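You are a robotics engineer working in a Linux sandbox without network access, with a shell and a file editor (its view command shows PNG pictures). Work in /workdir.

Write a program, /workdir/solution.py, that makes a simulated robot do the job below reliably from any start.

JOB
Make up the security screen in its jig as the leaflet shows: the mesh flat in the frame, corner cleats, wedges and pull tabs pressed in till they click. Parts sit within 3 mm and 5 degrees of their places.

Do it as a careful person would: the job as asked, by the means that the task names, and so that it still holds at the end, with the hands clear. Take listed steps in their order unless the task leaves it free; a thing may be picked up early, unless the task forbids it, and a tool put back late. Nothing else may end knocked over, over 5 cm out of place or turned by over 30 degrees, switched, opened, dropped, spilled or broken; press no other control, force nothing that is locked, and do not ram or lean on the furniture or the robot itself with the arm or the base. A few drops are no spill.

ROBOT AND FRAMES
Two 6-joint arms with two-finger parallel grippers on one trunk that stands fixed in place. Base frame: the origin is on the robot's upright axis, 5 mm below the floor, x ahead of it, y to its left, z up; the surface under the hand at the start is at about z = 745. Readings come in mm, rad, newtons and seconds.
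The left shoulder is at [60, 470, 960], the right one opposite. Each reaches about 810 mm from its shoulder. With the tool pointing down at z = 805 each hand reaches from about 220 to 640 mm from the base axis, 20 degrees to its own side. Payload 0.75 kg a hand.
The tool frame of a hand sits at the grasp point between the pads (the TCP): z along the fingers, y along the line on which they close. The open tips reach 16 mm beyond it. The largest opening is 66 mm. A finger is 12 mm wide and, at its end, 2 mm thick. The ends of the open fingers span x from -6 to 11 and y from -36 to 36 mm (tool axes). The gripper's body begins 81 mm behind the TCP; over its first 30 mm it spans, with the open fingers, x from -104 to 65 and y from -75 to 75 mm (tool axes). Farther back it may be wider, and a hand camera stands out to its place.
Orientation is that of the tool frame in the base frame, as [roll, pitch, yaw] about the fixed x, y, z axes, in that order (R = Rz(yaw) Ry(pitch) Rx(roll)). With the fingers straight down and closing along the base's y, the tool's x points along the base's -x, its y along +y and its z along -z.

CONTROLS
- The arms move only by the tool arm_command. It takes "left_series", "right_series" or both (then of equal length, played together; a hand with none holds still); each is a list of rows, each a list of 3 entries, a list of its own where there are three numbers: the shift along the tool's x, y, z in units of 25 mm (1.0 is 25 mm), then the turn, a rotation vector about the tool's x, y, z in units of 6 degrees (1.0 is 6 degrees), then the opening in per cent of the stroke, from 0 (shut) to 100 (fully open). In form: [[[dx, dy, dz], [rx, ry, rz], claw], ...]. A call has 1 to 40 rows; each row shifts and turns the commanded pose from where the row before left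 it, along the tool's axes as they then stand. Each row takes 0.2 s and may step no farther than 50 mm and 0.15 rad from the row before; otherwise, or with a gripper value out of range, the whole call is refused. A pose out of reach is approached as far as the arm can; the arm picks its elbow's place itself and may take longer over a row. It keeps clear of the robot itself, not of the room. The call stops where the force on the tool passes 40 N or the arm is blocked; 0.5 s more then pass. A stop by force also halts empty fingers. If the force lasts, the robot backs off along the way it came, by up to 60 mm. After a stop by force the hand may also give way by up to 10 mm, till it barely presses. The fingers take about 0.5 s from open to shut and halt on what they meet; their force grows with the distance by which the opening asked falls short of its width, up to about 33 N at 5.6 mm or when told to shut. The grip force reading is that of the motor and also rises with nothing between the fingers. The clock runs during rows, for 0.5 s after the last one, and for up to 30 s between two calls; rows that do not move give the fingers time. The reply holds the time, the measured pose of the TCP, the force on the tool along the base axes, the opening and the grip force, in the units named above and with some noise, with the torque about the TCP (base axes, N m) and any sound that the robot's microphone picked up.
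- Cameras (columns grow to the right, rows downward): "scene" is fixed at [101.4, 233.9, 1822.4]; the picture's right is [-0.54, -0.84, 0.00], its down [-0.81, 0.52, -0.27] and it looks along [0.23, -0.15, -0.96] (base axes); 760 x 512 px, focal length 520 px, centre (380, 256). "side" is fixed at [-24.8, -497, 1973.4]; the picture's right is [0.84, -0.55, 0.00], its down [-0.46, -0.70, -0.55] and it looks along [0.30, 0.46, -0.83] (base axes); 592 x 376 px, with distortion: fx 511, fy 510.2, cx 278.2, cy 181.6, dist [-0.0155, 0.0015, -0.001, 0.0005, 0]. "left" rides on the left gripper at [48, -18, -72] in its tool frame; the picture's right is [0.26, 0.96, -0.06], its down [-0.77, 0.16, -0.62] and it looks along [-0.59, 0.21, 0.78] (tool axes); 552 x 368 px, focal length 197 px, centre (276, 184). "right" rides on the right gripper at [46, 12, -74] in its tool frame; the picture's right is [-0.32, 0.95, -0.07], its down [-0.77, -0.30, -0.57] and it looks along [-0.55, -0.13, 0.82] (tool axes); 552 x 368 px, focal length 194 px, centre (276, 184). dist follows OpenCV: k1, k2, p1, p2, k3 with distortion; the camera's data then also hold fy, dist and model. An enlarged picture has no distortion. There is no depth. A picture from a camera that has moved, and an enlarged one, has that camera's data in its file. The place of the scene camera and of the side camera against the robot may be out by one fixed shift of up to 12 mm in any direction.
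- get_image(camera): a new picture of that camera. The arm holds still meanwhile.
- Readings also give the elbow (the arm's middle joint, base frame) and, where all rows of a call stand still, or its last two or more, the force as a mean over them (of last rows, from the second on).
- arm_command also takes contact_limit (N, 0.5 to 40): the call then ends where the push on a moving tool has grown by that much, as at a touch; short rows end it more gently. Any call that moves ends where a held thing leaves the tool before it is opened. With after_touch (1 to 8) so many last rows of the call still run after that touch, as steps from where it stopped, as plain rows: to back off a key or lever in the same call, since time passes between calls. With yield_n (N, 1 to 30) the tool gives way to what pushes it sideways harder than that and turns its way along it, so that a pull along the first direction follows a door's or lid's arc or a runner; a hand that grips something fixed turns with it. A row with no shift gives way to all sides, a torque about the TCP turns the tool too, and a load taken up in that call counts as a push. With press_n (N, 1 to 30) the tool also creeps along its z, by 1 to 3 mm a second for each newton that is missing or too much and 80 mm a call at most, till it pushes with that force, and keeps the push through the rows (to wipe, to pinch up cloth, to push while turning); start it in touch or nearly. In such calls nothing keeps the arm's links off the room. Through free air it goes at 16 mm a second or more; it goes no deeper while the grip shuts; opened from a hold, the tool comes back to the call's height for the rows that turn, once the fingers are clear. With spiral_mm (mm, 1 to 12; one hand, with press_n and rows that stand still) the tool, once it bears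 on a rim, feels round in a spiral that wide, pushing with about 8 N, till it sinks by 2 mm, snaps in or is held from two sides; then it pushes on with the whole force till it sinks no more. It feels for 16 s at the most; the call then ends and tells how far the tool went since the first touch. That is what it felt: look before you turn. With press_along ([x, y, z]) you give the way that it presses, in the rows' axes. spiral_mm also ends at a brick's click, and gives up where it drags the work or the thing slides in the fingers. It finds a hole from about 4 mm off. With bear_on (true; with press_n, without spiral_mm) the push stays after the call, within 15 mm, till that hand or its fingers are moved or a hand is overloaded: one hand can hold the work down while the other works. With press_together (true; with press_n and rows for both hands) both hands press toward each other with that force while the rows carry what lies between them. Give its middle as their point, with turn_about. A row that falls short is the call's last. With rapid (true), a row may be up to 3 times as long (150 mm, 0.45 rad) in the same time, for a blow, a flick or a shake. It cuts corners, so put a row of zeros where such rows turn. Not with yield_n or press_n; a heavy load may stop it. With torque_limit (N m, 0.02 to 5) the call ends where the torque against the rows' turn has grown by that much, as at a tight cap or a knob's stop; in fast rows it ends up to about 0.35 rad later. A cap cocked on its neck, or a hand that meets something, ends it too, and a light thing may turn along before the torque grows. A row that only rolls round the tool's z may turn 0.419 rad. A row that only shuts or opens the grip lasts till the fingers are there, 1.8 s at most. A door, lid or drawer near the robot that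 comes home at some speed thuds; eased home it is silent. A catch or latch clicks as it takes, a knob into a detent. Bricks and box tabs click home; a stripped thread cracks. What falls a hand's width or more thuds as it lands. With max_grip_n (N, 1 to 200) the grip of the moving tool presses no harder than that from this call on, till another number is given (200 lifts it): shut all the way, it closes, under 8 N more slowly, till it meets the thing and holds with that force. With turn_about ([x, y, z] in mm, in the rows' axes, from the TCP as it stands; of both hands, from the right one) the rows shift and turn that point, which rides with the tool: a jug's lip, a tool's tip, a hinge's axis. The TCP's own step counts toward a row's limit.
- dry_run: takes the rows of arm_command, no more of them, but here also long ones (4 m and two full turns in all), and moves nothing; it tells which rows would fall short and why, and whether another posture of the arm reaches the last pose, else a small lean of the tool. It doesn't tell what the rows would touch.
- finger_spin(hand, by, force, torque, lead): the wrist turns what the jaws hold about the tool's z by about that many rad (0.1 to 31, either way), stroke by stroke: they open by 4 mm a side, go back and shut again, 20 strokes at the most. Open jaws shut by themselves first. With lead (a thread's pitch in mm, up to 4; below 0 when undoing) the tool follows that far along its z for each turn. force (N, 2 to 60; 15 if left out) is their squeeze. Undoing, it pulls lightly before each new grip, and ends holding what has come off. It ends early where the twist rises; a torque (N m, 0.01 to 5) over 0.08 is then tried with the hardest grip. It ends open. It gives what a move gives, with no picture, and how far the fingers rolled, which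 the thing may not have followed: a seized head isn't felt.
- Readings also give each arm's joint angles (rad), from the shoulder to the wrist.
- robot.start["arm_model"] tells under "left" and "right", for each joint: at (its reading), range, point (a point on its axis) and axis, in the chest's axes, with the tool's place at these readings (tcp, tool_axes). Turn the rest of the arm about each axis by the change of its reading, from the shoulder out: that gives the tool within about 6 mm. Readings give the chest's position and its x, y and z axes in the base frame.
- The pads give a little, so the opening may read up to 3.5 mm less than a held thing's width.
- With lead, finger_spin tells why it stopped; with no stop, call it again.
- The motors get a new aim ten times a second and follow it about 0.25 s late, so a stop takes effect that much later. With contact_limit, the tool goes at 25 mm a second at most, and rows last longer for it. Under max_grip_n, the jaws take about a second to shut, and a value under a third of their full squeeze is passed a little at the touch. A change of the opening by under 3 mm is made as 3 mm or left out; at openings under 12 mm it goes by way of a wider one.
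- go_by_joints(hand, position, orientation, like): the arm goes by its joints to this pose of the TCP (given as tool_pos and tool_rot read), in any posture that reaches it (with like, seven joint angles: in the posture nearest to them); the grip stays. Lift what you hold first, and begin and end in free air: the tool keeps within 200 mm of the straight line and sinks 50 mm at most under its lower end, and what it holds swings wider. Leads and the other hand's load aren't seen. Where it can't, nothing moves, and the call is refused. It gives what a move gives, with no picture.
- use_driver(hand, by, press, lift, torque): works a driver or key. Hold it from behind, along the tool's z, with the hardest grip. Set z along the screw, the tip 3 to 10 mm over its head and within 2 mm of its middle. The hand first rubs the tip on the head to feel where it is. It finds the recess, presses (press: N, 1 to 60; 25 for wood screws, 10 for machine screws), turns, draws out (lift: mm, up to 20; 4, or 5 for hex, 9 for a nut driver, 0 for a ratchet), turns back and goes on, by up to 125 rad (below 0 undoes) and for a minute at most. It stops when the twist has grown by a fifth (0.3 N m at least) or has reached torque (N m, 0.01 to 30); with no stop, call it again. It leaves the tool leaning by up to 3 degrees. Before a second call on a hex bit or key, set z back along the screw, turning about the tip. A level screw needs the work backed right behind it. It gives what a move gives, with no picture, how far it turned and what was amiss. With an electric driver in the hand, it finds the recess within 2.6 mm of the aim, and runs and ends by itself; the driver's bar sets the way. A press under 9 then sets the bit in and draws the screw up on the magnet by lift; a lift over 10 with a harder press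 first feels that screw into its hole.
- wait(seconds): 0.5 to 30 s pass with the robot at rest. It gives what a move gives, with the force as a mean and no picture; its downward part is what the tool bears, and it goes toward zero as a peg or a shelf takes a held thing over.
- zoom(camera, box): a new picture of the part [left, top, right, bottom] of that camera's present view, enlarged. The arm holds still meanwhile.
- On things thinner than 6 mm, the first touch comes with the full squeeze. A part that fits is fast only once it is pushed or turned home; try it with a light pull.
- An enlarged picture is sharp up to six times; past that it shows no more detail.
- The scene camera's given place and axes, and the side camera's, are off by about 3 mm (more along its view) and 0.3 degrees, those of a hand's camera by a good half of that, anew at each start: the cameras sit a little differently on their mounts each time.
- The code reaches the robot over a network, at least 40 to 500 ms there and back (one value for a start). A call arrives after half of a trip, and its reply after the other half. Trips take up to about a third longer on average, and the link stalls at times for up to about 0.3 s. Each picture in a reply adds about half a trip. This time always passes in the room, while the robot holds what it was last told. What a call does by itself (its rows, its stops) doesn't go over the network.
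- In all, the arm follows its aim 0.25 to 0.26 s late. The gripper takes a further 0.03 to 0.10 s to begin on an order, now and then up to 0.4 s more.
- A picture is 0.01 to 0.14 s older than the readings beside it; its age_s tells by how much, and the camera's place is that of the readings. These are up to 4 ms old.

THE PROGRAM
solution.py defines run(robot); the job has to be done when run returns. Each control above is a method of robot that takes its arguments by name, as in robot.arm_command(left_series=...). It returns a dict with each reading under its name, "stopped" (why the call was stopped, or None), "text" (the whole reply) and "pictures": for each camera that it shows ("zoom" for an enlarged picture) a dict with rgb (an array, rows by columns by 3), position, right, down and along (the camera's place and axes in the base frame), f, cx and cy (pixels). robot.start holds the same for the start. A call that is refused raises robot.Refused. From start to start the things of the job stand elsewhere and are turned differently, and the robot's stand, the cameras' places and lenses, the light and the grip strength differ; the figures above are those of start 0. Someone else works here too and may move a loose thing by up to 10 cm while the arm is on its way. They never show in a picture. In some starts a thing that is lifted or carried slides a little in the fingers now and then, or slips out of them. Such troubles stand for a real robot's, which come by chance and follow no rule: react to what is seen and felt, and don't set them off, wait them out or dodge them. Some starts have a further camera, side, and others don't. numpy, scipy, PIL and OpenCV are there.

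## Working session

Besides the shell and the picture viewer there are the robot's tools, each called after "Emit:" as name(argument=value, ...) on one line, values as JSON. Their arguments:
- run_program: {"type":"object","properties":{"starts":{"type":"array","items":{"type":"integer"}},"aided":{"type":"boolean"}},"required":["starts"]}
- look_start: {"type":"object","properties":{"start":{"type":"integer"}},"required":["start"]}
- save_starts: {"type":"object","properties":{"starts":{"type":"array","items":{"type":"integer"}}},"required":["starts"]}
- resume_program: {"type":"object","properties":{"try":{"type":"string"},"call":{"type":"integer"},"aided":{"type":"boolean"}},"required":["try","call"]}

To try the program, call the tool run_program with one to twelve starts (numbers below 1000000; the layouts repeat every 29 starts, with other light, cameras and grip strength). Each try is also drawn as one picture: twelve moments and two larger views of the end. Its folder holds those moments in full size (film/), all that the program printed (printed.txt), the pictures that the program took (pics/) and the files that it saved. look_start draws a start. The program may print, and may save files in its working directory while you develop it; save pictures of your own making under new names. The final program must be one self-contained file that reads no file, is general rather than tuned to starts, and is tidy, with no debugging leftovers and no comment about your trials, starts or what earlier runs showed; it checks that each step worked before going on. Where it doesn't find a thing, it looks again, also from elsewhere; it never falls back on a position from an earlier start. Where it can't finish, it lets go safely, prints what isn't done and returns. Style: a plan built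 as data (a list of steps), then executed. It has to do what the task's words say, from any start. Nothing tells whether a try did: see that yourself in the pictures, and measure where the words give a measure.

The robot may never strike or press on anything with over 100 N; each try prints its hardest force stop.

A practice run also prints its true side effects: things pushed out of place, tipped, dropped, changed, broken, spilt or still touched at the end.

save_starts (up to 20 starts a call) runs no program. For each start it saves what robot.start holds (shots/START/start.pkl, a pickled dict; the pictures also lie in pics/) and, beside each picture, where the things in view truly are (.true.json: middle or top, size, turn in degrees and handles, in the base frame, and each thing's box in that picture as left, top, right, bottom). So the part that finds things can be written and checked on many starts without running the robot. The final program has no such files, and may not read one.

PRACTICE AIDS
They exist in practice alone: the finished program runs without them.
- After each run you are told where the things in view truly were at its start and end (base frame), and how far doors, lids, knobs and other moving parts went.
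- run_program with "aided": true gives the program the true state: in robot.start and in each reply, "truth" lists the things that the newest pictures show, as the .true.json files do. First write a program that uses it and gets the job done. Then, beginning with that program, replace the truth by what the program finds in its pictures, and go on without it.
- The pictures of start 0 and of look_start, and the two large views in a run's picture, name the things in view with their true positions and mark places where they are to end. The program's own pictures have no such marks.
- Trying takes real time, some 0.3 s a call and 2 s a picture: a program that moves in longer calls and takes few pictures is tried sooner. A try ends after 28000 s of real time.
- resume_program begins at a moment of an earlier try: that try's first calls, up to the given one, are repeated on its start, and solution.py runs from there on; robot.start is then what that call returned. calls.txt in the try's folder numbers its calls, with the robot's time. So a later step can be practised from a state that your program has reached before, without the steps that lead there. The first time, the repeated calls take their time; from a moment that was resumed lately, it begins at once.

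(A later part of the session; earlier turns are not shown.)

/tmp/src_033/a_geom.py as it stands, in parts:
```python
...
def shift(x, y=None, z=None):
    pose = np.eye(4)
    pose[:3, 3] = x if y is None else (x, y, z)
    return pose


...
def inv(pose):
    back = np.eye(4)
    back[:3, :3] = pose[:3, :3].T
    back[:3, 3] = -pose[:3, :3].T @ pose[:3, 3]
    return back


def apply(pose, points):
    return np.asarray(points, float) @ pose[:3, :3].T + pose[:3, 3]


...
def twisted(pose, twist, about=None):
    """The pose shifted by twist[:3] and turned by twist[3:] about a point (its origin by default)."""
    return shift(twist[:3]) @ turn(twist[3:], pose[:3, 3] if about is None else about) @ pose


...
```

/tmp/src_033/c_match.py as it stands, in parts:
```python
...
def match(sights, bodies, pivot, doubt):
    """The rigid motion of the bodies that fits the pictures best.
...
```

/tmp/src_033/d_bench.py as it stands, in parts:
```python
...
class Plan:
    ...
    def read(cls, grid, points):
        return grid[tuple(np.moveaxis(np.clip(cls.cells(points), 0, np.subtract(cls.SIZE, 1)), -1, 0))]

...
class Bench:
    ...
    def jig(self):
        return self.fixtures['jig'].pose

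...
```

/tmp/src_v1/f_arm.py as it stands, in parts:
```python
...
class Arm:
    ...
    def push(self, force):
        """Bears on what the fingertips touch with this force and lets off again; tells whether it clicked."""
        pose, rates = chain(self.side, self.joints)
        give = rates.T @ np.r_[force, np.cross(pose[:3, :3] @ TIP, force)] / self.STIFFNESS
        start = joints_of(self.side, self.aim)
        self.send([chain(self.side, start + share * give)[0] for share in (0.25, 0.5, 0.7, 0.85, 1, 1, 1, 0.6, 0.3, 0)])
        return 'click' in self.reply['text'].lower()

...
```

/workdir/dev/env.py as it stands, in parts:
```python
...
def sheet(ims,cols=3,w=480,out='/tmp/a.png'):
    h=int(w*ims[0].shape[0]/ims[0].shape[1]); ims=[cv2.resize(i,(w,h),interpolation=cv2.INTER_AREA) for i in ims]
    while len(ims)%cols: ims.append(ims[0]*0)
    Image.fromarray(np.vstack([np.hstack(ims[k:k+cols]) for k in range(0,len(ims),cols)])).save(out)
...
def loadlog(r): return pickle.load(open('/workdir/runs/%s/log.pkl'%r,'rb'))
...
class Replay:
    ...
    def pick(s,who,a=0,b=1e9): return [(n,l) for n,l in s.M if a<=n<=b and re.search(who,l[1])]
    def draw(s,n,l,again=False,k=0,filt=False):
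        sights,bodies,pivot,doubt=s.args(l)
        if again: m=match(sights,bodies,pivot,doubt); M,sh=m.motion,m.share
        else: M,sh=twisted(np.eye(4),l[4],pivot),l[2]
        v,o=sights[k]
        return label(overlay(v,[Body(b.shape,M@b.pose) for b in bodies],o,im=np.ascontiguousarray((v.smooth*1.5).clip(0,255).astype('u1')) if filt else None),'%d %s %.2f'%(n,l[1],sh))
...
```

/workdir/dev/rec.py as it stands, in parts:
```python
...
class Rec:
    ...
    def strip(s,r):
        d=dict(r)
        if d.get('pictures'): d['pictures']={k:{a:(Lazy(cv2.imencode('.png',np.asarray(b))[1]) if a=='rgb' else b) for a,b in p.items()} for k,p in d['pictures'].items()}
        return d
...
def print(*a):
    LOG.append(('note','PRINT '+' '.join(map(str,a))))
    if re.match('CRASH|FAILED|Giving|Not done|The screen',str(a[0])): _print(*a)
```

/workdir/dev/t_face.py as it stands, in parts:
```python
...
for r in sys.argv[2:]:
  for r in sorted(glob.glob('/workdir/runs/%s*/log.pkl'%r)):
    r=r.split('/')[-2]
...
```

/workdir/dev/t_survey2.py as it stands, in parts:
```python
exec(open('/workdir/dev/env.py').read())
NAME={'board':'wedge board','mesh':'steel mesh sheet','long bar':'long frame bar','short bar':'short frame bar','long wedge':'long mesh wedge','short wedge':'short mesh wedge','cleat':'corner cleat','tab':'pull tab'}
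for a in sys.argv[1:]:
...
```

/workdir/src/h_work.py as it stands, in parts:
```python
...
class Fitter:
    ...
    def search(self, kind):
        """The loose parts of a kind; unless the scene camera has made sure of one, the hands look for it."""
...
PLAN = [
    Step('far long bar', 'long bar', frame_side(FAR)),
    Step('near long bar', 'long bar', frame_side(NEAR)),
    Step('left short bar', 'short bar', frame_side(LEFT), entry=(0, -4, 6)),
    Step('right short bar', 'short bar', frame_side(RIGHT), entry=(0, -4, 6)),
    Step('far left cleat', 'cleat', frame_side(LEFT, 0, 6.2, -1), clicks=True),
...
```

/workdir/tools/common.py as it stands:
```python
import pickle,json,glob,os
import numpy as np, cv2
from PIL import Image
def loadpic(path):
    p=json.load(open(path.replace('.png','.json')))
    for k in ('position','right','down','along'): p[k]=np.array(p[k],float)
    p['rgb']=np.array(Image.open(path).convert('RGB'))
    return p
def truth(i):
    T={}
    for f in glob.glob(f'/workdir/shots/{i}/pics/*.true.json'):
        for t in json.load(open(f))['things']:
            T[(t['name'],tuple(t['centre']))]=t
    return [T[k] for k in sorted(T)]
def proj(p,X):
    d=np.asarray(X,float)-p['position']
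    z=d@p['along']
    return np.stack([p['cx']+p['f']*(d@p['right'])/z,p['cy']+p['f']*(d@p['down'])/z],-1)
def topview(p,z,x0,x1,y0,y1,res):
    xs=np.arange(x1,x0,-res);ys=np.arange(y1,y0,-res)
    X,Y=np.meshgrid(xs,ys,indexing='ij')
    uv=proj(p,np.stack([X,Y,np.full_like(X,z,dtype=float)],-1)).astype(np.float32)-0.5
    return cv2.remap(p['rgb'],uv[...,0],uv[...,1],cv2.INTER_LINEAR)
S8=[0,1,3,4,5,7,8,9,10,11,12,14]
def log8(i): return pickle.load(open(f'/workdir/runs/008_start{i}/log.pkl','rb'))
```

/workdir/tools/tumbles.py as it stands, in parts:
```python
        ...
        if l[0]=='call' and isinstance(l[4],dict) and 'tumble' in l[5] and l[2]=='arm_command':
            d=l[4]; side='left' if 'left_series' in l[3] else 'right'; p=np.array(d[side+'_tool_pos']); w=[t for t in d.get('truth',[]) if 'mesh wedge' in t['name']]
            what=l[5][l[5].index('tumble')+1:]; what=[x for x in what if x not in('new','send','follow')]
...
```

```bash
cd /workdir && python3 tools/show.py 034_start28 577 745 n | cut -c1-150; python3 tools/show.py 034_start28 595 680 c | cut -c1-130 | awk 'NR%2==1' | head -50
```

```text
577    survey lw1.8[ 357 -336  758]
588    watch_load TRUE d[-1  0 -6] tilt 0 vs 3
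588    pick w 14.8 in hand [-1.7  0.7 -3.9  1.   1.   0.3]
590    watch_load TRUE d[-4 -1 -6] tilt 3 vs 1
596    watch_load TRUE d[-4 -1 -6] tilt 3 vs 0
599    lower [ 0.3  0.2  1.4  0.1  0.1 -0.2]
624    press 6.0 False
625    watch_load TRUE d[-4  0 -5] tilt 1 vs 3
631    press 30.0 False
632    watch_load TRUE d[-5 -1 -4] tilt 2 vs 4
635    watch_load TRUE d[-2  0 -3] tilt 6 vs 3
637    watch_load TRUE d[-4  1 -3] tilt 7 vs 0
642    watch_load TRUE d[-5  1 -2] tilt 7 vs 0
648    watch_load TRUE d[-4  0 -3] tilt 7 vs 0
651    lower [-0.5 -0.4  1.9  0.1  0.1 -0.2]
669    press 6.0 False
670    watch_load TRUE d[-4  1 -5] tilt 4 vs 1
676    press 30.0 False
677    watch_load TRUE d[-5  1 -5] tilt 5 vs 1
680    review True [ 3.8 -1.   5.2  1.4 -1.2  0. ] TRUE d[ 5  2 -5] tilt 90 vs 2
680    seat right cost 0.8 at [54.3  0.   9.6] z [-10.   0.] off [ 3.8 -1.   5.2  1.4 -1.2  0. ] click False
684    touch -2.8
686    press 30.0 False
688    review True [ 1.2 -2.   5.4  2.2 -1.8 -0.2] TRUE d[ 3 -1 -7] tilt 49 vs 3
699    watch_load TRUE d[-3  1 -4] tilt 86 vs 2
699    pick w 13.9 in hand [ 0.7 -0.4  0.1  0.2  0.   0.7]
701    watch_load TRUE d[-3  4 -2] tilt 88 vs 3
703    watch_load TRUE d[-3  2 -3] tilt 89 vs 0
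706    watch_load TRUE d[-3  2 -2] tilt 89 vs 0
709    lower [-0.2  0.4  2.2  0.3 -0.2  0.1]
734    press 6.0 False
735    watch_load TRUE d[-3  2 -4] tilt 89 vs 3
741    press 30.0 False
742    watch_load TRUE d[-3  3 -2] tilt 89 vs 3
745    review True [ 0.4 -1.4  0.4  0.1 -0.   0.2] TRUE d[-3  3 -1] tilt 90 vs 0
745    seat left cost 0.7 at [-54.3   0.    9.6] z [10.  0.] off [ 0.4 -1.4  0.4  0.1 -0.   0.2] click False
595 arrive.arrive.follow r 5 906.9 [399.8, -96.7, 797.3] F [1.7, 1.2, 1.8] w 14.8
598 new.lower.sink r 1 909.1 [400.0, -96.4, 785.4] F [-1.1, -2.3, 6.7] w 14.8
600 enter.drag.follow r 1 910.6 [398.9, -98.7, 785.6] F [5.8, 7.1, -2.3] w 14.8
602 enter.drag.follow r 1 912.3 [399.0, -101.2, 785.4] F [1.2, 2.8, -2.4] w 14.8
604 enter.drag.follow r 1 913.8 [399.0, -101.2, 785.4] F [3.8, 7.1, 1.7] w 14.8
606 enter.drag.follow r 1 915.3 [399.0, -101.3, 785.4] F [-2.0, 2.0, 3.0] w 14.8
608 enter.drag.follow r 1 916.9 [398.9, -101.3, 785.4] F [-1.5, 5.3, 5.1] w 14.8
610 enter.drag.follow r 1 918.4 [399.0, -101.3, 785.5] F [-4.6, 4.2, 4.8] w 14.8
612 enter.drag.follow r 1 919.9 [399.1, -101.3, 785.4] F [-0.1, 8.8, 7.1] w 14.8
614 enter.drag.follow r 1 921.4 [398.3, -101.0, 785.5] F [6.2, 7.3, -0.4] w 14.8
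616 enter.drag.follow r 1 923.0 [398.2, -101.1, 785.5] F [3.8, 9.3, 1.3] w 14.8
618 enter.drag.follow r 1 924.5 [398.2, -101.2, 785.5] F [4.0, 11.4, 0.9] w 14.8
620 enter.drag.follow r 1 926.0 [398.2, -101.3, 785.7] F [6.0, 17.1, -1.8] w 14.8
622 enter.drag.follow r 1 927.5 [397.7, -101.1, 785.9] F [8.7, 10.5, -0.9] w 14.8
624 push_in.new.press r 3 929.6 [397.3, -101.2, 785.9] F [5.3, 7.0, -1.5] w 14.8
627 push_in.new.press r 2 931.8 [397.1, -101.3, 785.9] F [6.9, 9.0, 9.0] w 14.8
629 push_in.new.press r 2 933.7 [397.1, -101.4, 785.9] F [8.9, 10.1, 19.9] w 14.8
631 push_in.new.press r 3 935.9 [396.5, -101.2, 785.5] F [2.4, 4.6, -1.6] w 14.8
634 arrive.arrive.follow r 19 942.1 [447.6, -246.2, 804.2] F [1.0, -0.1, 1.4] w 14.8
638 arrive.arrive.follow r 4 949.0 [401.9, -95.8, 795.6] F [0.9, 0.4, 2.6] w 14.8
640 arrive.arrive.follow r 5 951.9 [402.6, -96.2, 797.0] F [1.1, -0.2, 2.5] w 14.8
643 arrive.arrive.follow r 5 955.2 [399.9, -95.3, 797.1] F [1.7, 1.0, 1.5] w 14.8
645 arrive.arrive.follow r 4 957.9 [400.6, -94.6, 797.1] F [1.6, 1.3, 2.1] w 14.8
647 arrive.arrive.follow r 4 960.6 [400.3, -96.5, 796.2] F [2.1, 1.8, 1.3] w 14.8
650 new.lower.sink r 1 962.8 [400.0, -95.4, 784.9] F [0.2, -2.0, 7.0] w 14.8
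652 enter.drag.follow r 1 964.4 [398.9, -98.5, 784.9] F [6.2, 6.0, -2.5] w 14.8
654 enter.drag.follow r 1 965.9 [400.2, -102.0, 784.9] F [-1.5, -0.7, -1.0] w 14.8
656 enter.drag.follow r 1 967.4 [400.0, -101.9, 784.6] F [2.4, 2.6, 5.0] w 14.8
658 enter.drag.follow r 1 969.0 [399.7, -102.0, 784.6] F [7.9, 9.8, 1.1] w 14.8
660 enter.drag.follow r 1 970.6 [399.4, -101.9, 784.7] F [4.7, 10.5, -1.2] w 14.8
662 enter.drag.follow r 1 972.1 [399.4, -101.9, 784.7] F [8.1, 14.4, -2.1] w 14.8
664 enter.drag.follow r 1 973.6 [399.3, -102.0, 784.8] F [0.7, 10.1, -1.4] w 14.8
666 enter.drag.follow r 1 975.1 [399.3, -102.0, 784.9] F [-3.1, 10.2, 1.7] w 14.8
668 push_in.new.press r 2 976.8 [399.3, -101.8, 784.7] F [3.1, 3.8, 7.8] w 14.8
671 push_in.new.press r 2 979.2 [399.4, -101.6, 784.4] F [1.6, 2.3, 10.5] w 14.8
673 push_in.new.press r 2 981.1 [399.6, -101.7, 784.4] F [6.4, 7.1, 21.5] w 14.8
675 push_in.new.press r 2 983.0 [399.7, -101.8, 784.3] F [4.4, 5.6, 29.7] w 14.8
678 seat.release.follow r 2 985.5 [396.2, -104.1, 782.9] F [-5.0, -3.9, 0.1] w 22.8
```

```bash
cd /workdir && cat tools/pics.py; python3 tools/pics.py 034_start28 3 440 588 597 625 632 677 680 2>&1 | tail -2
```

```text
exec(open('/workdir/dev/env.py').read())
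L=loadlog(sys.argv[1]); N=[n for a in sys.argv[2].split(',') for n in picnums(L,int(a.split('-')[0]),int(a.split('-')[-1]))]
cols=int(sys.argv[3]) if len(sys.argv)>3 else 3
sheet([label(bright(logpic(L,n)),str(n)) for n in N],cols,min(552,1500//cols))
  File "<string>", line 15, in sheet
IndexError: list index out of range
```

```bash
cd /workdir && cat > /tmp/t.py <<'E'
exec(open('/workdir/dev/env.py').read())
R=Replay('034_start28'); ims=[]
for n in (584,588,596,632,677,680):
    P=[p for p in R.pick('best_guess|refind',n-2*(n==584),n)]
    n,l=max(P,key=lambda p:p[1][6]); ims.append(R.draw(n,l)); print(n,[(p[1][1][:10],round(p[1][2],2),round(p[1][6]),p[1][4][:3].round(1)) for p in P])
sheet(ims,3,500)
E
python3 /tmp/t.py; python3 tools/show.py 034_start28 578 588 cv | cut -c1-130
```

```text
584 [('refind.lea', np.float64(0.81), 92, array([0.1, 0.4, 0.3]))]
588 [('watch_load', np.float64(0.72), 60, array([ 0.7, -0.5,  0.1])), ('watch_load', np.float64(0.8), 69, array([-1. , -1.3, -4.5]))]
596 [('watch_load', np.float64(0.35), 6, array([-0., -0., -0.]))]
632 [('watch_load', np.float64(0.3), 0, array([-0.1,  0. ,  0. ]))]
677 [('watch_load', np.float64(0.27), -2, array([ 0.1, -0. , -0. ]))]
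680 [('review.bes', np.float64(0.2), -11, array([-0.1, -0.1,  0.4])), ('review.bes', np.float64(0.46), 16, array([ 0.1, -2.1,  0.8]))]
579 arrive.arrive.follow r 21 881.8 [366.9, -284.1, 808.1] F [1.3, 0.9, 2.6] w 26.8
579 arrive [ 3.   2.   3.2  0.4 -0.4 -0.3] lag [ 7  1 -5 -1  2  6]
581 arrive.arrive.follow r 4 883.4 [367.8, -283.9, 783.6] F [0.5, 0.1, 3.2] w 26.8
581 arrive [ 2.3  2.2  0.6  0.3 -0.1 -0.2] lag [ 7 -5  2 -5 -1  6]
582 arrive.arrive.follow r 4 884.7 [367.2, -286.3, 783.2] F [2.2, 0.9, 2.5] w 26.8
582 arrive [ 1.7 -0.2  0.2  0.1  0.1 -0.2] lag [11 -6  4 -6 -3 11]
583 arrive.arrive.follow r 4 886.1 [365.3, -285.1, 782.7] F [1.5, 0.6, 2.6] w 26.8
583 arrive [-0.2  1.  -0.3 -0.  -0.2 -0.1] lag [ 6 -6  1 -2  1  2]
585 glide.glide.follow r 2 887.3 [364.7, -285.4, 770.1] F [0.3, 0.1, 2.9] w 26.8
585 glide [ -0.    0.  -12.2] err [-0.7 -0.1 -0.4 -0.   0.2 -0. ]
586 new.pick.grip r 2 888.4 [365.2, -285.4, 769.9] F [3.1, 1.2, 4.8] w 14.8
587 glide.glide.follow r 4 889.8 [362.0, -286.2, 805.4] F [-0.8, -1.0, -4.0] w 14.8
587 glide [ 0.  0. 35.] err [-3.2 -0.7  0.2  0.1  0.3  0.2]
```

View /tmp/a.png

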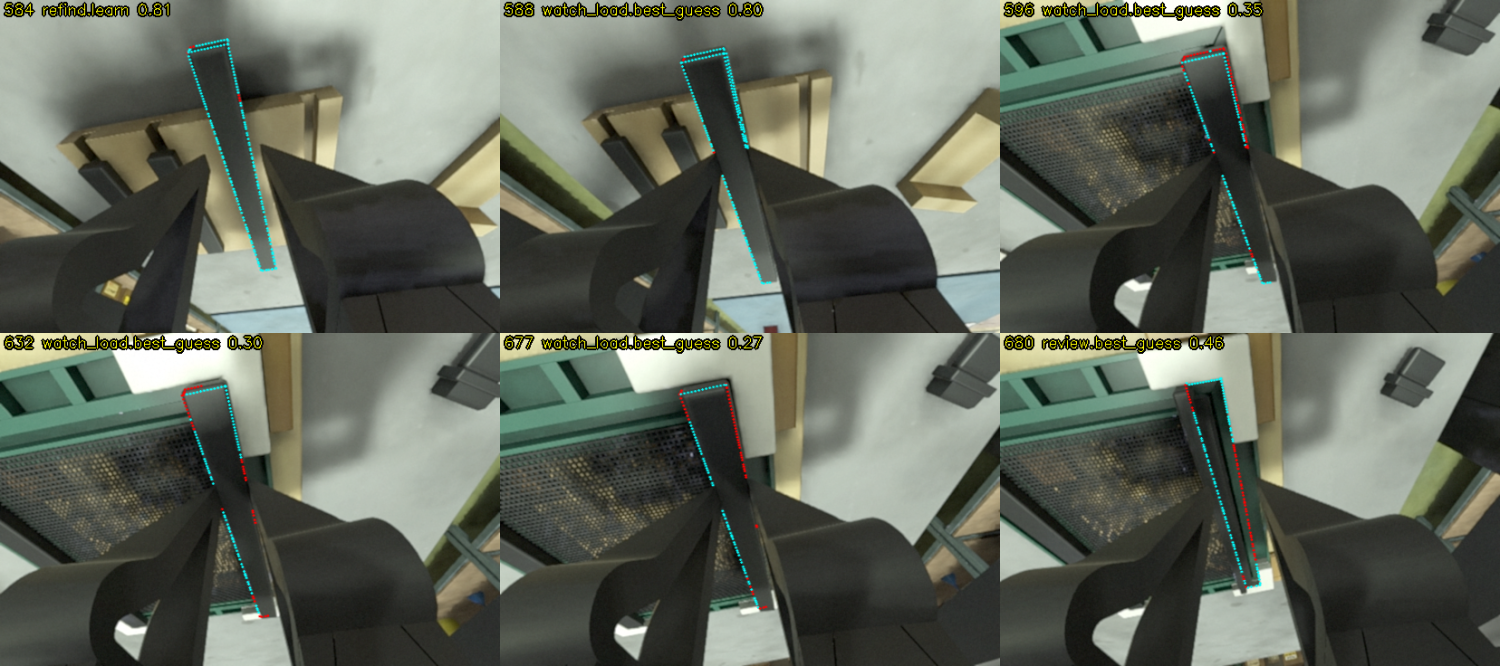

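```bash
cd /workdir && cat > tools/tru.py <<'E'
"""True place of the thing nearest to a point, at each picture: run from to word x y"""
exec(open('/workdir/dev/env.py').read())
L=loadlog(sys.argv[1]); a,b=int(sys.argv[2]),int(sys.argv[3]); P=np.array(sys.argv[5:7],float)
for l in L:
    if l[0]=='call' and a<=l[1]<=b and isinstance(l[4],dict) and l[4].get('pictures') and l[2]=='get_image':
        T=[x for x in l[4].get('truth',[]) if sys.argv[4] in x['name'] and 'board' not in x['name']]
        if T: x=min(T,key=lambda x:np.linalg.norm(x['centre'][:2]-P)); print(l[1],{k:v for k,v in x.items() if k in('centre','tilt','turn','yaw','turned')})
E
python3 tools/tru.py 034_start28 584 690 "long mesh" 404 -43; python3 tools/tru.py 034_start28 596 596 "long frame" 404 -43;  python3 tools/tru.py 034_start28 596 632 "steel mesh" 404 -43; python3 tools/show.py 034_start28 494 564 n | grep watch; python3 tools/show.py 034_start28 588 680 m | grep look | cut -c1-100
```

```text
584 {'centre': [535.0, -55.0, 761.0], 'yaw': -95.0, 'tilt': 0}
588 {'centre': [535.0, -55.0, 761.0], 'yaw': -95.0, 'tilt': 0}
590 {'centre': [401.0, -41.0, 795.0], 'yaw': 85.0, 'tilt': 3}
596 {'centre': [404.0, -41.0, 779.0], 'yaw': 85.0, 'tilt': 3}
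625 {'centre': [401.0, -45.0, 769.0], 'yaw': 86.0, 'tilt': 1}
632 {'centre': [400.0, -45.0, 769.0], 'yaw': 86.0, 'tilt': 2}
635 {'centre': [535.0, -55.0, 761.0], 'yaw': -95.0, 'tilt': 0}
637 {'centre': [401.0, -38.0, 800.0], 'yaw': 86.0, 'tilt': 7}
642 {'centre': [403.0, -38.0, 782.0], 'yaw': 86.0, 'tilt': 7}
648 {'centre': [403.0, -40.0, 782.0], 'yaw': 86.0, 'tilt': 7}
670 {'centre': [401.0, -45.0, 768.0], 'yaw': 87.0, 'tilt': 4}
677 {'centre': [401.0, -45.0, 768.0], 'yaw': 87.0, 'tilt': 5}
680 {'centre': [411.0, -46.0, 768.0], 'yaw': 85.0, 'tilt': 90}
682 {'centre': [411.0, -46.0, 768.0], 'yaw': 85.0, 'tilt': 90}
688 {'centre': [408.0, -46.0, 767.0], 'yaw': 86.0, 'tilt': 49}
596 {'centre': [398.0, -43.0, 753.0], 'yaw': -95.0, 'tilt': 0}
596 {'centre': [469.0, -50.0, 759.0], 'yaw': -95.0, 'tilt': 0}
625 {'centre': [469.0, -50.0, 759.0], 'yaw': -95.0, 'tilt': 0}
632 {'centre': [469.0, -50.0, 759.0], 'yaw': -95.0, 'tilt': 0}
494    watch_sheet [ 0.4 -0.4  1.3 -0.   0.  -0.1] [0.6 1.3]
505    watch_load TRUE d[-2 -2 -6] tilt 0 vs 4
507    watch_load TRUE d[-1  0 -7] tilt 4 vs 1
514    watch_load TRUE d[-1  1 -6] tilt 4 vs 0
520    watch_load TRUE d[-1  1 -6] tilt 3 vs 0
525    watch_load TRUE d[-1  1 -7] tilt 3 vs 0
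527    watch_load TRUE d[-1  1 -7] tilt 3 vs 0
556    watch_load TRUE d[-1  1 -6] tilt 1 vs 4
590    look.learn 0.68/123 [-1.5 -0.3 -1.1 -0.  -0.   0.1]
596    look.learn 0.63/120 [ 0.4 -0.1  0.7  0.  -0.1  0.1]
625    look.learn 0.54/98 [-0.3 -0.3  0.4  0.  -0.1  0.1]
632    look.learn 0.55/97 [-0.2 -0.1  0.2  0.  -0.1  0.1]
635    look.learn 0.56/168 [ 0.3 -0.  -0.8 -0.   0.1  0.1]
637    look.learn 0.64/125 [-0.2  0.3  0.2  0.1 -0.1  0.2]
642    look.learn 0.62/110 [-0.2  0.1 -0.3  0.1 -0.   0.2]
648    look.learn 0.61/106 [ 0.1 -0.2  0.2  0.  -0.1  0.1]
670    look.learn 0.56/98 [-0.4 -0.1  0.5 -0.  -0.1  0.1]
677    look.learn 0.58/102 [ 0.2 -0.3  0.1  0.  -0.1  0.1]
680    look.learn 0.59/129 [-0.3 -0.4  0.3  0.1 -0.1  0.2]
```

```bash
cd /workdir && cat > tools/brief.py <<'E'
"""run from to: compact notes"""
import sys,re,pickle
L=pickle.load(open('/workdir/runs/%s/log.pkl'%sys.argv[1],'rb')); a,b=int(sys.argv[2]),int(sys.argv[3]); n=0; last=''; skip=sys.argv[4] if len(sys.argv)>4 else 'xxx'
for l in L:
    if l[0]=='call':
        n=l[1]
        if a<=n<=b and isinstance(l[4],dict) and l[4].get('stopped'): print(n,'STOP',re.sub('.*hand\): (the force.* at )?','',l[4]['stopped'])[:22])
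    if l[0]=='note' and a<=n<=b and not re.search(skip,l[1]):
        t=re.sub(' +',' ',l[1].strip()).replace('[ ','[').replace('. ',' ').replace('TRUE ','')
        if t.startswith('watch_load'): last=t[10:]; continue
        if t.startswith('!') or t=='press 6.0 False': continue
        print(n,t[:140]+(last if re.match('pick|lower',t) else ''))
E
python3 tools/show.py 034_start221 0 1700 n | grep STEP | tr '\n' ' '; python3 tools/brief.py 034_start221 520 1000 | head -75
```

```text
0 STEP 0 far long bar 92 STEP 1 near long bar 116 STEP 2 left short bar 183 STEP 3 right short bar 242 STEP 4 far left cleat 290 STEP 5 far right cleat 352 STEP 6 near right cleat 386 STEP 7 near left cleat 409 STEP 8 mesh 484 STEP 9 far long wedge 895 STEP 10 near long wedge 542 review False [0 -0 0 0 0 0.] d[1 3 10] tilt 49 vs 0
542 seat right cost 11.1 at [-53 0 11.4] z [35 0.] off [0 -0 0 0 0 0.] click False
551 touch 2.7
556 STOP 45 N (the readings are
556 press 30.0 False
558 review False [0 -0 0 0 0 0.] d[1 3 10] tilt 49 vs 0
568 touch 4.5
575 press 33.0 False
577 review False [0 -0 0 0 0 0.] d[0 3 10] tilt 49 vs 0
585 touch 2.2
591 STOP 43 N (the readings are
591 press 36.0 False
593 review True [1.5 -3.2 2.5 1.8 -0.3 0.1] d[-3 1 8] tilt 49 vs 2
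606 pick w 14.3 in hand [2.2 -1.3 -1 -14.1 -0.4 0.5] d[4 1 9] tilt 9 vs 11
607 STOP the held thing left th
607 PRINT far long wedge: the long wedge slipped out of the fingers
615 survey lw1.4[474 -308 758] lw?1.8[658 5 762]/34
627 pick w 14.3 in hand [0.4 -0 -0.2 -0 0.5 0.1] d[8 4 4] tilt 0 vs 2
641 lower [1 0 6.3 -16.6 -0.6 -0.1] d[6 3 7] tilt 16 vs 16
684 lower [1.2 1.1 4.1 -20.3 -0.2 -0.2] d[6 5 6] tilt 19 vs 20
710 review False [0 -0 0 0 0 0.] d[-1 3 12] tilt 90 vs 0
710 seat right cost 11.1 at [-53 0 11.4] z [35 0.] off [0 -0 0 0 0 0.] click False
717 touch 6.0
723 press 30.0 False
725 review True [1.3 -1.9 1.6 0.1 0.8 -0.2] d[-5 4 11] tilt 90 vs 1
735 touch 2.2
742 press 33.0 False
744 review False [0 -0 0 0 0 0.] d[-5 6 12] tilt 90 vs 0
752 touch -0.9
758 STOP 43 N (the readings are
758 press 36.0 False
760 review True [1.3 -0.7 1.2 0.2 0 0 ] d[-11 2 8] tilt 48 vs 0
770 PRINT far long wedge: the long wedge was missed by the fingers
779 survey lw?2.7[642 -31 759]/48 lw?1.9[579 -10 773]/49
784 touch 0.9
789 lower [0.3 -2.6 2.4 -0.2 -0.2 -0.2] d[5 5 9] tilt 20 vs 20
796 survey lw1.8[521 172 749] lw1.7[660 -36 749]/179
796 rescue left cost 8.2 at [-49.9 -1.4 6 ] z [41 -35.] to [521.1 171.3 747.8]
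799 PRINT far long wedge: the long wedge lies otherwise than it seemed to
803 survey lw1.8[521 174 748]/48 lw1.7[660 -36 749]/179
816 pick w 14.3 in hand [-0.1 1.1 1.4 -13.6 -0.7 -0.3] d[7 7 1] tilt 34 vs 34
823 lower [0.7 -0.3 1.2 -0.2 -0.3 -0.2] d[7 6 0] tilt 1 vs 0
825 relay left cost 18.0 at [-53 1.2 10.3] z [20 -13.] to [565.7 189.8 749.2]
834 pick w 14.3 in hand [1.6 0.1 -1.9 -0.4 1.6 -0.5] d[7 5 5] tilt 1 vs 4
853 lower [-0.3 -0.5 1.8 9.6 -0.1 0.2] d[8 5 4] tilt 12 vs 10
887 review True [-1.8 -0.1 4.2 0 0.2 -0.9] d[8 3 0] tilt 0 vs 0
887 seat left cost 8.9 at [-53 0 11.8] z [41 0.] off [-1.8 -0.1 4.2 0 0.2 -0.9] click False
891 touch -2.4
894 press 30.0 True
895 STEP 10 near long wedge
897 survey lw1.7[660 -36 749]/179
900 inspect [28.7 189.8 -18.7 -179.1 -8.8 -0 ]
900 PRINT near long wedge: no hand can take the long wedge as it lies
904 survey lw1.7[660 -35 749]/179
907 inspect [-28.7 -189.9 -18.7 178.9 8.9 0.1]
907 PRINT near long wedge: no hand can take the long wedge as it lies
911 survey lw1.7[661 -35 749]/179
914 inspect [-28.4 -189.9 -18.8 178.7 9 0.1]
914 PRINT near long wedge: no hand can take the long wedge as it lies
918 survey lw1.7[661 -35 749]/178
921 inspect [-28.6 -190 -19 178.6 9 0.2]
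921 PRINT near long wedge: no hand can take the long wedge as it lies
925 survey lw1.7[661 -35 749]/178
928 inspect [-28.4 -190.4 -19 178.6 9.1 0.3]
928 PRINT near long wedge: no hand can take the long wedge as it lies
932 survey lw1.7[661 -35 749]/178
935 inspect [-28.4 -190.7 -19.2 178.5 9.1 0.3]
935 PRINT near long wedge: no hand can take the long wedge as it lies
939 survey lw1.7[661 -35 748]/178
942 inspect [-28.3 -190.8 -19.3 178.5 9.1 0.3]
942 PRINT near long wedge: no hand can take the long wedge as it lies
946 survey lw1.7[661 -35 748]/178
949 inspect [-28.5 -190.9 -19.4 178.6 9.2 0.3]
949 PRINT near long wedge: no hand can take the long wedge as it lies
953 survey lw1.7[661 -35 748]/178/workdir/tools/brief.py:7: SyntaxWarning: invalid escape sequence '\)'
  if a<=n<=b and isinstance(l[4],dict) and l[4].get('stopped'): print(n,'STOP',re.sub('.*hand\): (the force.* at )?','',l[4]['stopped'])[:22])
```

```bash
cd /workdir && python3 tools/show.py 034_start222 0 1700 n | grep STEP | tr '\n' ' '; python3 tools/brief.py 034_start222 590 1000 | head -50
```

```text
0 STEP 0 far long bar 158 STEP 1 near long bar 183 STEP 2 left short bar 243 STEP 3 right short bar 331 STEP 4 far left cleat 379 STEP 5 far right cleat 439 STEP 6 near right cleat 482 STEP 7 near left cleat 509 STEP 8 mesh 554 STEP 9 far long wedge 598 pick w 14.0 in hand [2.1 -0.8 -1.1 0.4 -1.8 0.8] d[-5 -1 4] tilt 1 vs 2
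606 lower [-0.2 2.7 2.8 -15.9 -0.2 -0.1] d[-4 -1 5] tilt 16 vs 16
634 review False [-0 0 0 0 0 0.] d[-12 0 10] tilt 49 vs 0
634 seat right cost 11.6 at [-51.9 0 11.3] z [35 0.] off [-0 0 0 0 0 0.] click False
640 touch 4.0
646 press 30.0 False
648 review False [-0 0 0 0 0 0.] d[-14 1 10] tilt 49 vs 0
655 touch 1.1
662 press 33.0 False
664 review False [-0 0 0 0 0 0.] d[-15 1 10] tilt 49 vs 0
670 touch 1.0
676 STOP 44 N (the readings are
676 press 36.0 False
678 review False [-0 0 0 0 0 0.] d[-15 0 10] tilt 49 vs 0
681 inspect [0.2 0.8 -0.9 0.2 -1.4 -0.9]
681 PRINT far long wedge: no hand can take the long wedge as it lies
688 survey lw1.6[643 -47 766] lw1.7[431 -61 749]
695 touch 3.4
701 press 30.0 False
703 review True [0.1 -2.9 0.8 8.3 -0.2 0.3] d[-18 1 9] tilt 49 vs 8
705 inspect [0.2 -3.1 0.9 9.6 -0.1 0.4]
705 PRINT far long wedge: no hand can take the long wedge as it lies
709 survey lw1.6[647 -47 768] lw1.7[431 -61 749]
712 inspect [0.1 -3.2 0.8 10.7 -0.2 0.1]
712 PRINT far long wedge: no hand can take the long wedge as it lies
716 survey lw1.6[647 -47 768] lw1.7[431 -61 749]
719 inspect [0.2 -3 0.6 11.4 -0.1 0.3]
719 PRINT far long wedge: no hand can take the long wedge as it lies
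723 survey lw1.6[647 -47 768] lw1.7[431 -61 749]
726 inspect [0.2 -3.1 0.7 11.7 -0.2 0.2]
726 PRINT far long wedge: no hand can take the long wedge as it lies
730 survey lw1.6[647 -47 768] lw1.7[431 -61 749]
733 inspect [0.2 -3.3 0.6 13.8 0.1 0.4]
733 PRINT far long wedge: no hand can take the long wedge as it lies
737 survey lw1.6[647 -47 768] lw1.7[431 -61 749]
740 inspect [0.3 -3.4 0.8 15 -0 0.6]
740 PRINT far long wedge: no hand can take the long wedge as it lies
744 survey lw1.6[647 -47 768] lw1.7[431 -61 749]
747 inspect [-0 -3.7 0.6 15.5 0 0.3]
747 PRINT far long wedge: no hand can take the long wedge as it lies
751 survey lw1.6[647 -47 768] lw1.7[431 -61 749]
754 inspect [0.1 -3.7 0.7 15.7 -0.1 0.4]
754 PRINT far long wedge: no hand can take the long wedge as it lies
758 survey lw1.6[647 -47 768] lw1.7[431 -61 749]
761 inspect [-0 -3.7 0.5 16 0 0.4]
761 PRINT far long wedge: no hand can take the long wedge as it lies
765 survey lw1.6[647 -47 767] lw1.7[431 -61 749]
768 inspect [0.1 -3.7 0.5 15.9 -0.1 0.6]
768 PRINT far long wedge: no hand can take the long wedge as it lies
772 survey lw1.6[647 -47 768] lw1.7[431 -61 749]/workdir/tools/brief.py:7: SyntaxWarning: invalid escape sequence '\)'
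  if a<=n<=b and isinstance(l[4],dict) and l[4].get('stopped'): print(n,'STOP',re.sub('.*hand\): (the force.* at )?','',l[4]['stopped'])[:22])
```

```bash
cd /workdir && sed -i "s/re.sub('.\*hand/re.sub(r'.*hand/" tools/brief.py && cat > dev/t_push.py <<'E'
exec(open('/workdir/dev/env.py').read())
rows=[]
for r in sorted(x.split('/')[-2] for p in sys.argv[1:] for x in glob.glob('/workdir/runs/%s*/log.pkl'%p)):
    L=loadlog(r); S=[l[1] for l in L if l[0]=='state']
    if len(S)<9: continue
    A,T,fp,s,F=pickle.loads(S[8]); jig=F['jig']; step=None; last=None; n=0; prev=''; barz=None
    for l in L:
        if l[0]=='call':
            n=l[1]
            if isinstance(l[4],dict) and l[4].get('pictures'): tr=l[4].get('truth',[]); who=l[5]
        if l[0]=='note' and l[1].startswith('STEP'): step=PLAN[int(l[1].split()[1])]
        if l[0]=='match' and l[1].startswith('watch_load'): last=twisted(np.eye(4),l[4],l[5][2])@l[5][1][0][1].astype(float); piv=l[5][2]
        if l[0]=='note' and step and 'wedge' in step.kind:
            t=l[1].split()
            if t[0]=='pick': pick=l[1]
            if t[0]=='watch_load' and 'push_in' in who:
                seat=jig@shift((s-1)*step.place[:3,3])@step.place; loc=apply(inv(last),piv); foot=apply(inv(seat)@last,(loc[0],0,0))
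                W=[x for x in tr if 'mesh wedge' in x['name']]; B=[x['centre'][2] for x in tr if 'frame bar' in x['name']]
                if W and B:
                    w=min(W,key=lambda x:np.linalg.norm(x['centre'][:2]-last[:2,3]))
                    rows.append([r,n,step.title,prev,foot.round(1),w['centre'][2]-np.median(B)-7.5,w['tilt'],re.sub(' +',' ',pick[8:])])
            if t[0]=='press':
                prev=t[1]
                if t[2]=='True' and rows and rows[-1][0]==r and n-rows[-1][1]<9: rows[-1].append('CLICK')
pickle.dump(rows,open('/tmp/push.pkl','wb'))
E
python3 dev/t_push.py 028 033 034; cat > /tmp/t.py <<'E'
import pickle,numpy as np
R=pickle.load(open('/tmp/push.pkl','rb')); R=[r for r in R if r[3]=='6.0']
C=[r for r in R if len(r)>8]; print(len(R),len(C)); 
print('click: y',np.percentile([r[4][1] for r in C],(0,5,50,95,100)),'z',np.percentile([r[4][2] for r in C],(0,5,50,95,100)),'true',np.percentile([r[5] for r in C],(0,5,50,95,100)))
for r in R:
    if len(r)==8: print(r[0][4:].replace('start',''),r[1],r[2][:9],r[4],r[5],r[6],r[7].replace('in hand','')[:26])
E
python3 /tmp/t.py
```

```text
117 52
click: y [-1.3   -0.845  0.1    0.835  1.5  ] z [-2.7   -1.045  0.6    3.6    5.2  ] true [0.5  0.5  1.5  5.95 8.5 ]
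145 828 left shor [14.1 -0.6  4.1] 7.5 8 w 14.8  [-1.3 -0.5 0. -0.1
146 734 far long  [55.9  0.2  1.7] 2.5 2 w 14.0  [-1.2 -0.1 2.3 0.2
146 863 right sho [-11.9  -0.2   1.6] 2.5 2 w 14.6  [-0.9 -0.2 2.3 0.1
147 710 far long  [59.7  0.6  0.8] 1.5 0 w 15.4  [ 1.6 0.2 1.6 0.3 
147 777 near long [58.6  0.7  2.1] 3.5 2 w 15.3  [-1.4 0.7 -4.7 0. 
148 616 near long [-55.7  -0.6   3.5] 0.5 0 w 14.5  [ 0.4 -0.2 0.4 -13
150 609 far long  [-54.4   0.7   0.5] 1.5 0 w 14.6  [-1.1 0. -1.8 -0.5
150 674 near long [56.4  0.1  4.4] 5.5 1 w 14.6  [-0.2 0.7 -1.4 0.6
150 793 right sho [-14.3  -0.    6.6] 8.5 7 w 14.6  [ 0.3 0. -0.2 0.1 
150 821 right sho [-14.4  -2.2   7.7] 9.0 3 w 14.6  [ 0.3 0. -0.2 0.1 
151 607 far long  [64.1  0.8  1.3] 4.5 2 w 16.2  [-2.6 -0.1 2.2 -0.
151 680 near long [61.1  0.8  2.3] 4.5 2 w 16.4  [ 0.2 -1. -4. -0.3
151 960 left shor [15.1  0.3  0.8] 2.5 2 w 16.2  [-0.5 0.2 1.2 -0.2
154 499 far long  [61.8  0.9  1.8] 4.5 2 w 16.3  [-0. 0.3 3.1 0.1 0
155 686 far long  [-55.    3.4   5.6] 7.5 88 w 13.7  [ 0.8 -0.2 -1.4 0.
155 835 near long [56.3 -0.7  4.4] 6.5 1 w 14.9  [ -0.4 -0.8 -4.6 -
155 893 near long [56.9 -0.2  4.8] 6.5 0 w 14.7  [ 1.1 -0.1 -0.4 -0
155 995 near long [59.1 -0.4  3.2] 5.5 3 w 14.9  [ -3.9 -0.6 -2.8 -
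155 1118 left shor [26.1  4.5  5.7] 6.5 0 w 14.7  [-0.1 0.9 5.7 -7.5
155 1253 left shor [29.7  1.5  2.4] 5.5 4 w 14.7  [ 2.9 0.1 0.6 0.1 
157 645 far long  [61.6  0.9  0.7] 1.5 1 w 15.7  [ 1.6 -0.3 2.4 0.2
158 1392 left shor [16.3  1.4 -2.9] 10.5 2 w 15.6  [ -0.1 0.5 -1.2 -1
159 815 right sho [-28.6  -0.2   5.1] 6.5 1 w 15.7  [ 0.8 0. -0.7 0.1 
176 588 near long [58.6 -0.8  5. ] 7.5 1 w 15.3  [ 0.2 1. -4.4 -0.1
176 796 left shor [13.7 -0.3  4. ] 6.5 6 w 15.3  [-1. 0. 0.3 0.1 0.
192 626 far long  [-53.8   0.1   5.6] 6.5 19 w 14.2  [ 3.4 -0.8 1.5 0.8
192 688 far long  [54.6 -0.6  4.4] 5.5 13 w 15.0  [-0.7 -1.2 4.1 13.
192 736 far long  [61.   2.3  5.6] 6.5 9 w 14.2  [-1.3 -0.7 1.5 14.
192 906 far long  [-56.3   2.4   6.9] 6.5 16 w 14.2  [-0.1 0. -0.7 0.1 
192 1092 far long  [59.5 -0.2  4.2] 3.5 12 w 14.2  [-3. -0.2 -0.4 0.1
192 1197 far long  [58.5  0.8  4.8] 3.5 12 w 14.2  [ 1.4 -0.1 -0.5 0.
192 1332 right sho [12.7 -0.2  1.5] 3.5 4 w 14.4  [-1.5 0.3 2.7 0.1 
192 1417 left shor [-9.6  0.1  1.6] 2.5 2 w 14.2  [ 0.9 0.1 2.5 -0. 
194 561 near long [59.8 -0.9  7.7] 10.5 3 w 15.4  [-0.6 -0. -0.6 -0.
194 593 near long [60.5  0.3  5.9] 6.5 2 w 15.4  [-0.6 -0. -0.6 -0.
194 657 right sho [-13.8  -0.4   6.7] 10.0 3 w 15.1  [-0.1 0.9 -2.5 0.6
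194 686 right sho [-13.8  -0.3   5.5] 9.0 7 w 15.1  [-0.1 0.9 -2.5 0.6
197 655 near long [52.9 -0.8  3.6] 2.5 1 w 13.6  [-0.5 -0.5 0.7 0.1
213 488 far long  [-56.8   0.4   4.8] 3.5 2 w 14.7  [-0.7 -0.2 -2.9 -0
213 559 near long [55.  -0.5  1.9] 0.5 0 w 14.7  [ 0.2 -0.4 -1.6 0.
218 633 left shor [12.7 -0.2  4.9] 5.5 6 w 13.9  [-0.3 0.1 1.1 -0.1
219 667 far long  [55.1  0.3 -0.3] 1.5 1 w 14.5  [-0.4 -0.3 1.5 -0.
219 792 right sho [-14.3   0.1   2.7] 3.5 3 w 14.5  [ 0.7 -0.1 1.5 -0.
219 871 left shor [13.5 -0.3  4.3] 6.5 3 w 14.5  [ 0.8 0.3 2.1 -0.3
220 689 left shor [13.4  0.5  2. ] 4.5 3 w 15.9  [-0.9 0.1 0.8 0. -
221 537 far long  [-56.2   0.4   6.1] 8.5 18 w 14.3  [ 0.2 -0. -0.3 -0.
221 667 far long  [-57.4  -0.5   8.1] 15.5 18 w 14.3  [ 0.4 -0. -0.2 -0.
221 705 far long  [-57.1   0.9   6.6] 11.5 20 w 14.3  [ 0.4 -0. -0.2 -0.
221 882 far long  [59.   0.4  4.3] 5.0 10 w 14.3  [ 1.6 0.1 -1.9 -0.
222 629 far long  [-55.5   1.9   5.8] 6.5 17 w 14.0  [ 2.1 -0.8 -1.1 0.
225 501 near long [57.9  0.   1.4] 1.5 1 w 14.7  [-1.8 -0.5 -1.5 0.
229 790 left shor [28.1  0.2  2.5] 8.5 7 w 15.9  [ 1.9 0.3 1.5 -0.1
28 625 near long [57.3 -1.7  5.6] 8.5 1 w 14.8  [-1.7 0.7 -3.9 1. 
28 670 near long [57.2 -0.4  5.3] 7.5 4 w 14.8  [-1.7 0.7 -3.9 1. 
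28 735 near long [-57.1  -0.9   3.6] 7.5 89 w 13.9  [ 0.7 -0.4 0.1 0.2
28 830 near long [-59.    0.4   2.6] 7.5 91 w 13.8  [-0.1 -0. 0.3 0.2 
28 933 near long [-58.   -0.4   5.3] 7.5 90 w 13.8  [ 0.1 0.1 1. 0. 0.
28 1020 near long [-58.   -0.6   4.4] 7.5 90 w 13.8  [-0.7 -0.3 0.3 0.1
28 1121 near long [-58.7   0.2   5.4] 7.5 90 w 13.8  [ 1.1 0. 0.9 -0. -
28 1213 near long [-55.6  -1.9   6.1] 9.5 89 w 13.8  [1. 0.1 0.3 0. 0.5
28 1267 near long [-56.2  -1.6   5.3] 9.5 90 w 13.8  [1. 0.1 0.3 0. 0.5
28 1293 near long [-63.4  -1.9  10.5] 11.5 90 w 13.8  [1. 0.1 0.3 0. 0.5
28 1328 near long [-56.6  -1.    4.3] 9.5 90 w 13.8  [1. 0.1 0.3 0. 0.5
28 1425 near long [-56.   -0.3   3.8] 7.5 90 w 13.8  [0.8 0. 0.1 0. 0.6
28 1517 near long [-55.7  -1.4   5.7] 9.5 90 w 13.8  [-0.1 0.1 1.7 0.1 
```

```bash
cd /workdir && python3 tools/brief.py 034_start251 225 330 | head -22; cat > /tmp/t.py <<'E'
import pickle,numpy as np
R=pickle.load(open('/tmp/push.pkl','rb')); R=[r for r in R if r[3]=='30.0' and r[6]<45]
print(sorted((float(r[4][2]),float(r[5]),r[6]) for r in R))
E
python3 /tmp/t.py
```

```text
229 press 12.0 False
231 review True [1.2 -0.4 3.4 -7.1 0.4 0.8] d[7 1 1] tilt 0 vs 7
235 touch -2.2
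244 press 12.0 False
246 review True [0.9 -0.2 0.2 0.2 0 0 ] d[6 1 4] tilt 0 vs 0
246 STEP 3 right short bar
249 survey sb1.9[726 262 749]
252 inspect [159.2 403.9 -12.7 0.5 -0.6 -86.6]
257 touch -2.2
260 haul left cost 7.7 at [-27.8 20.3 16.5] z [19 35.] to [711.2 267.6 747.3]
262 PRINT right short bar: the short bar is not where it was
267 survey sb1.9[786 265 749]
270 inspect [218.9 406.9 -13.2 0.3 -0.1 -86.9]
270 PRINT right short bar: no hand can take the short bar as it lies
274 survey sb1.9[787 266 747]
277 inspect [220.1 406.6 -12.7 0.2 -0.2 -86.8]
277 PRINT right short bar: no hand can take the short bar as it lies
281 survey sb1.9[788 265 747]
284 inspect [220.6 406.6 -12.6 0.7 -0.7 -86.9]
284 PRINT right short bar: no hand can take the short bar as it lies
288 survey sb1.9[789 265 747]
291 inspect [220.6 406.6 -12.7 0.6 -0.8 -86.9]
[(-3.2, 1.5, 1), (-2.7, 10.5, 2), (-0.3, 2.5, 0), (-0.1, 1.5, 1), (-0.0, 1.5, 1), (-0.0, 2.5, 1), (0.1, 1.5, 2), (0.1, 2.5, 1), (0.3, 4.5, 3), (0.5, 1.5, 1), (0.5, 1.5, 1), (0.5, 1.5, 1), (0.6, 1.5, 1), (0.9, 2.5, 2), (1.1, 2.5, 1), (1.2, 3.5, 2), (1.3, 3.5, 2), (1.4, 1.5, 1), (1.4, 4.5, 2), (1.5, 3.5, 0), (1.6, 0.5, 0), (1.7, 2.5, 2), (1.7, 5.5, 2), (1.8, 2.5, 1), (1.8, 3.5, 2), (2.3, 2.5, 1), (2.8, 0.5, 0), (2.8, 3.5, 2), (2.9, 1.5, 0), (2.9, 4.5, 1), (2.9, 7.5, 0), (3.1, 4.5, 2), (4.7, 4.5, 2), (4.7, 6.5, 0), (4.8, 7.5, 2), (4.8, 7.5, 5), (5.1, 6.5, 1), (5.4, 8.5, 2)]
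```

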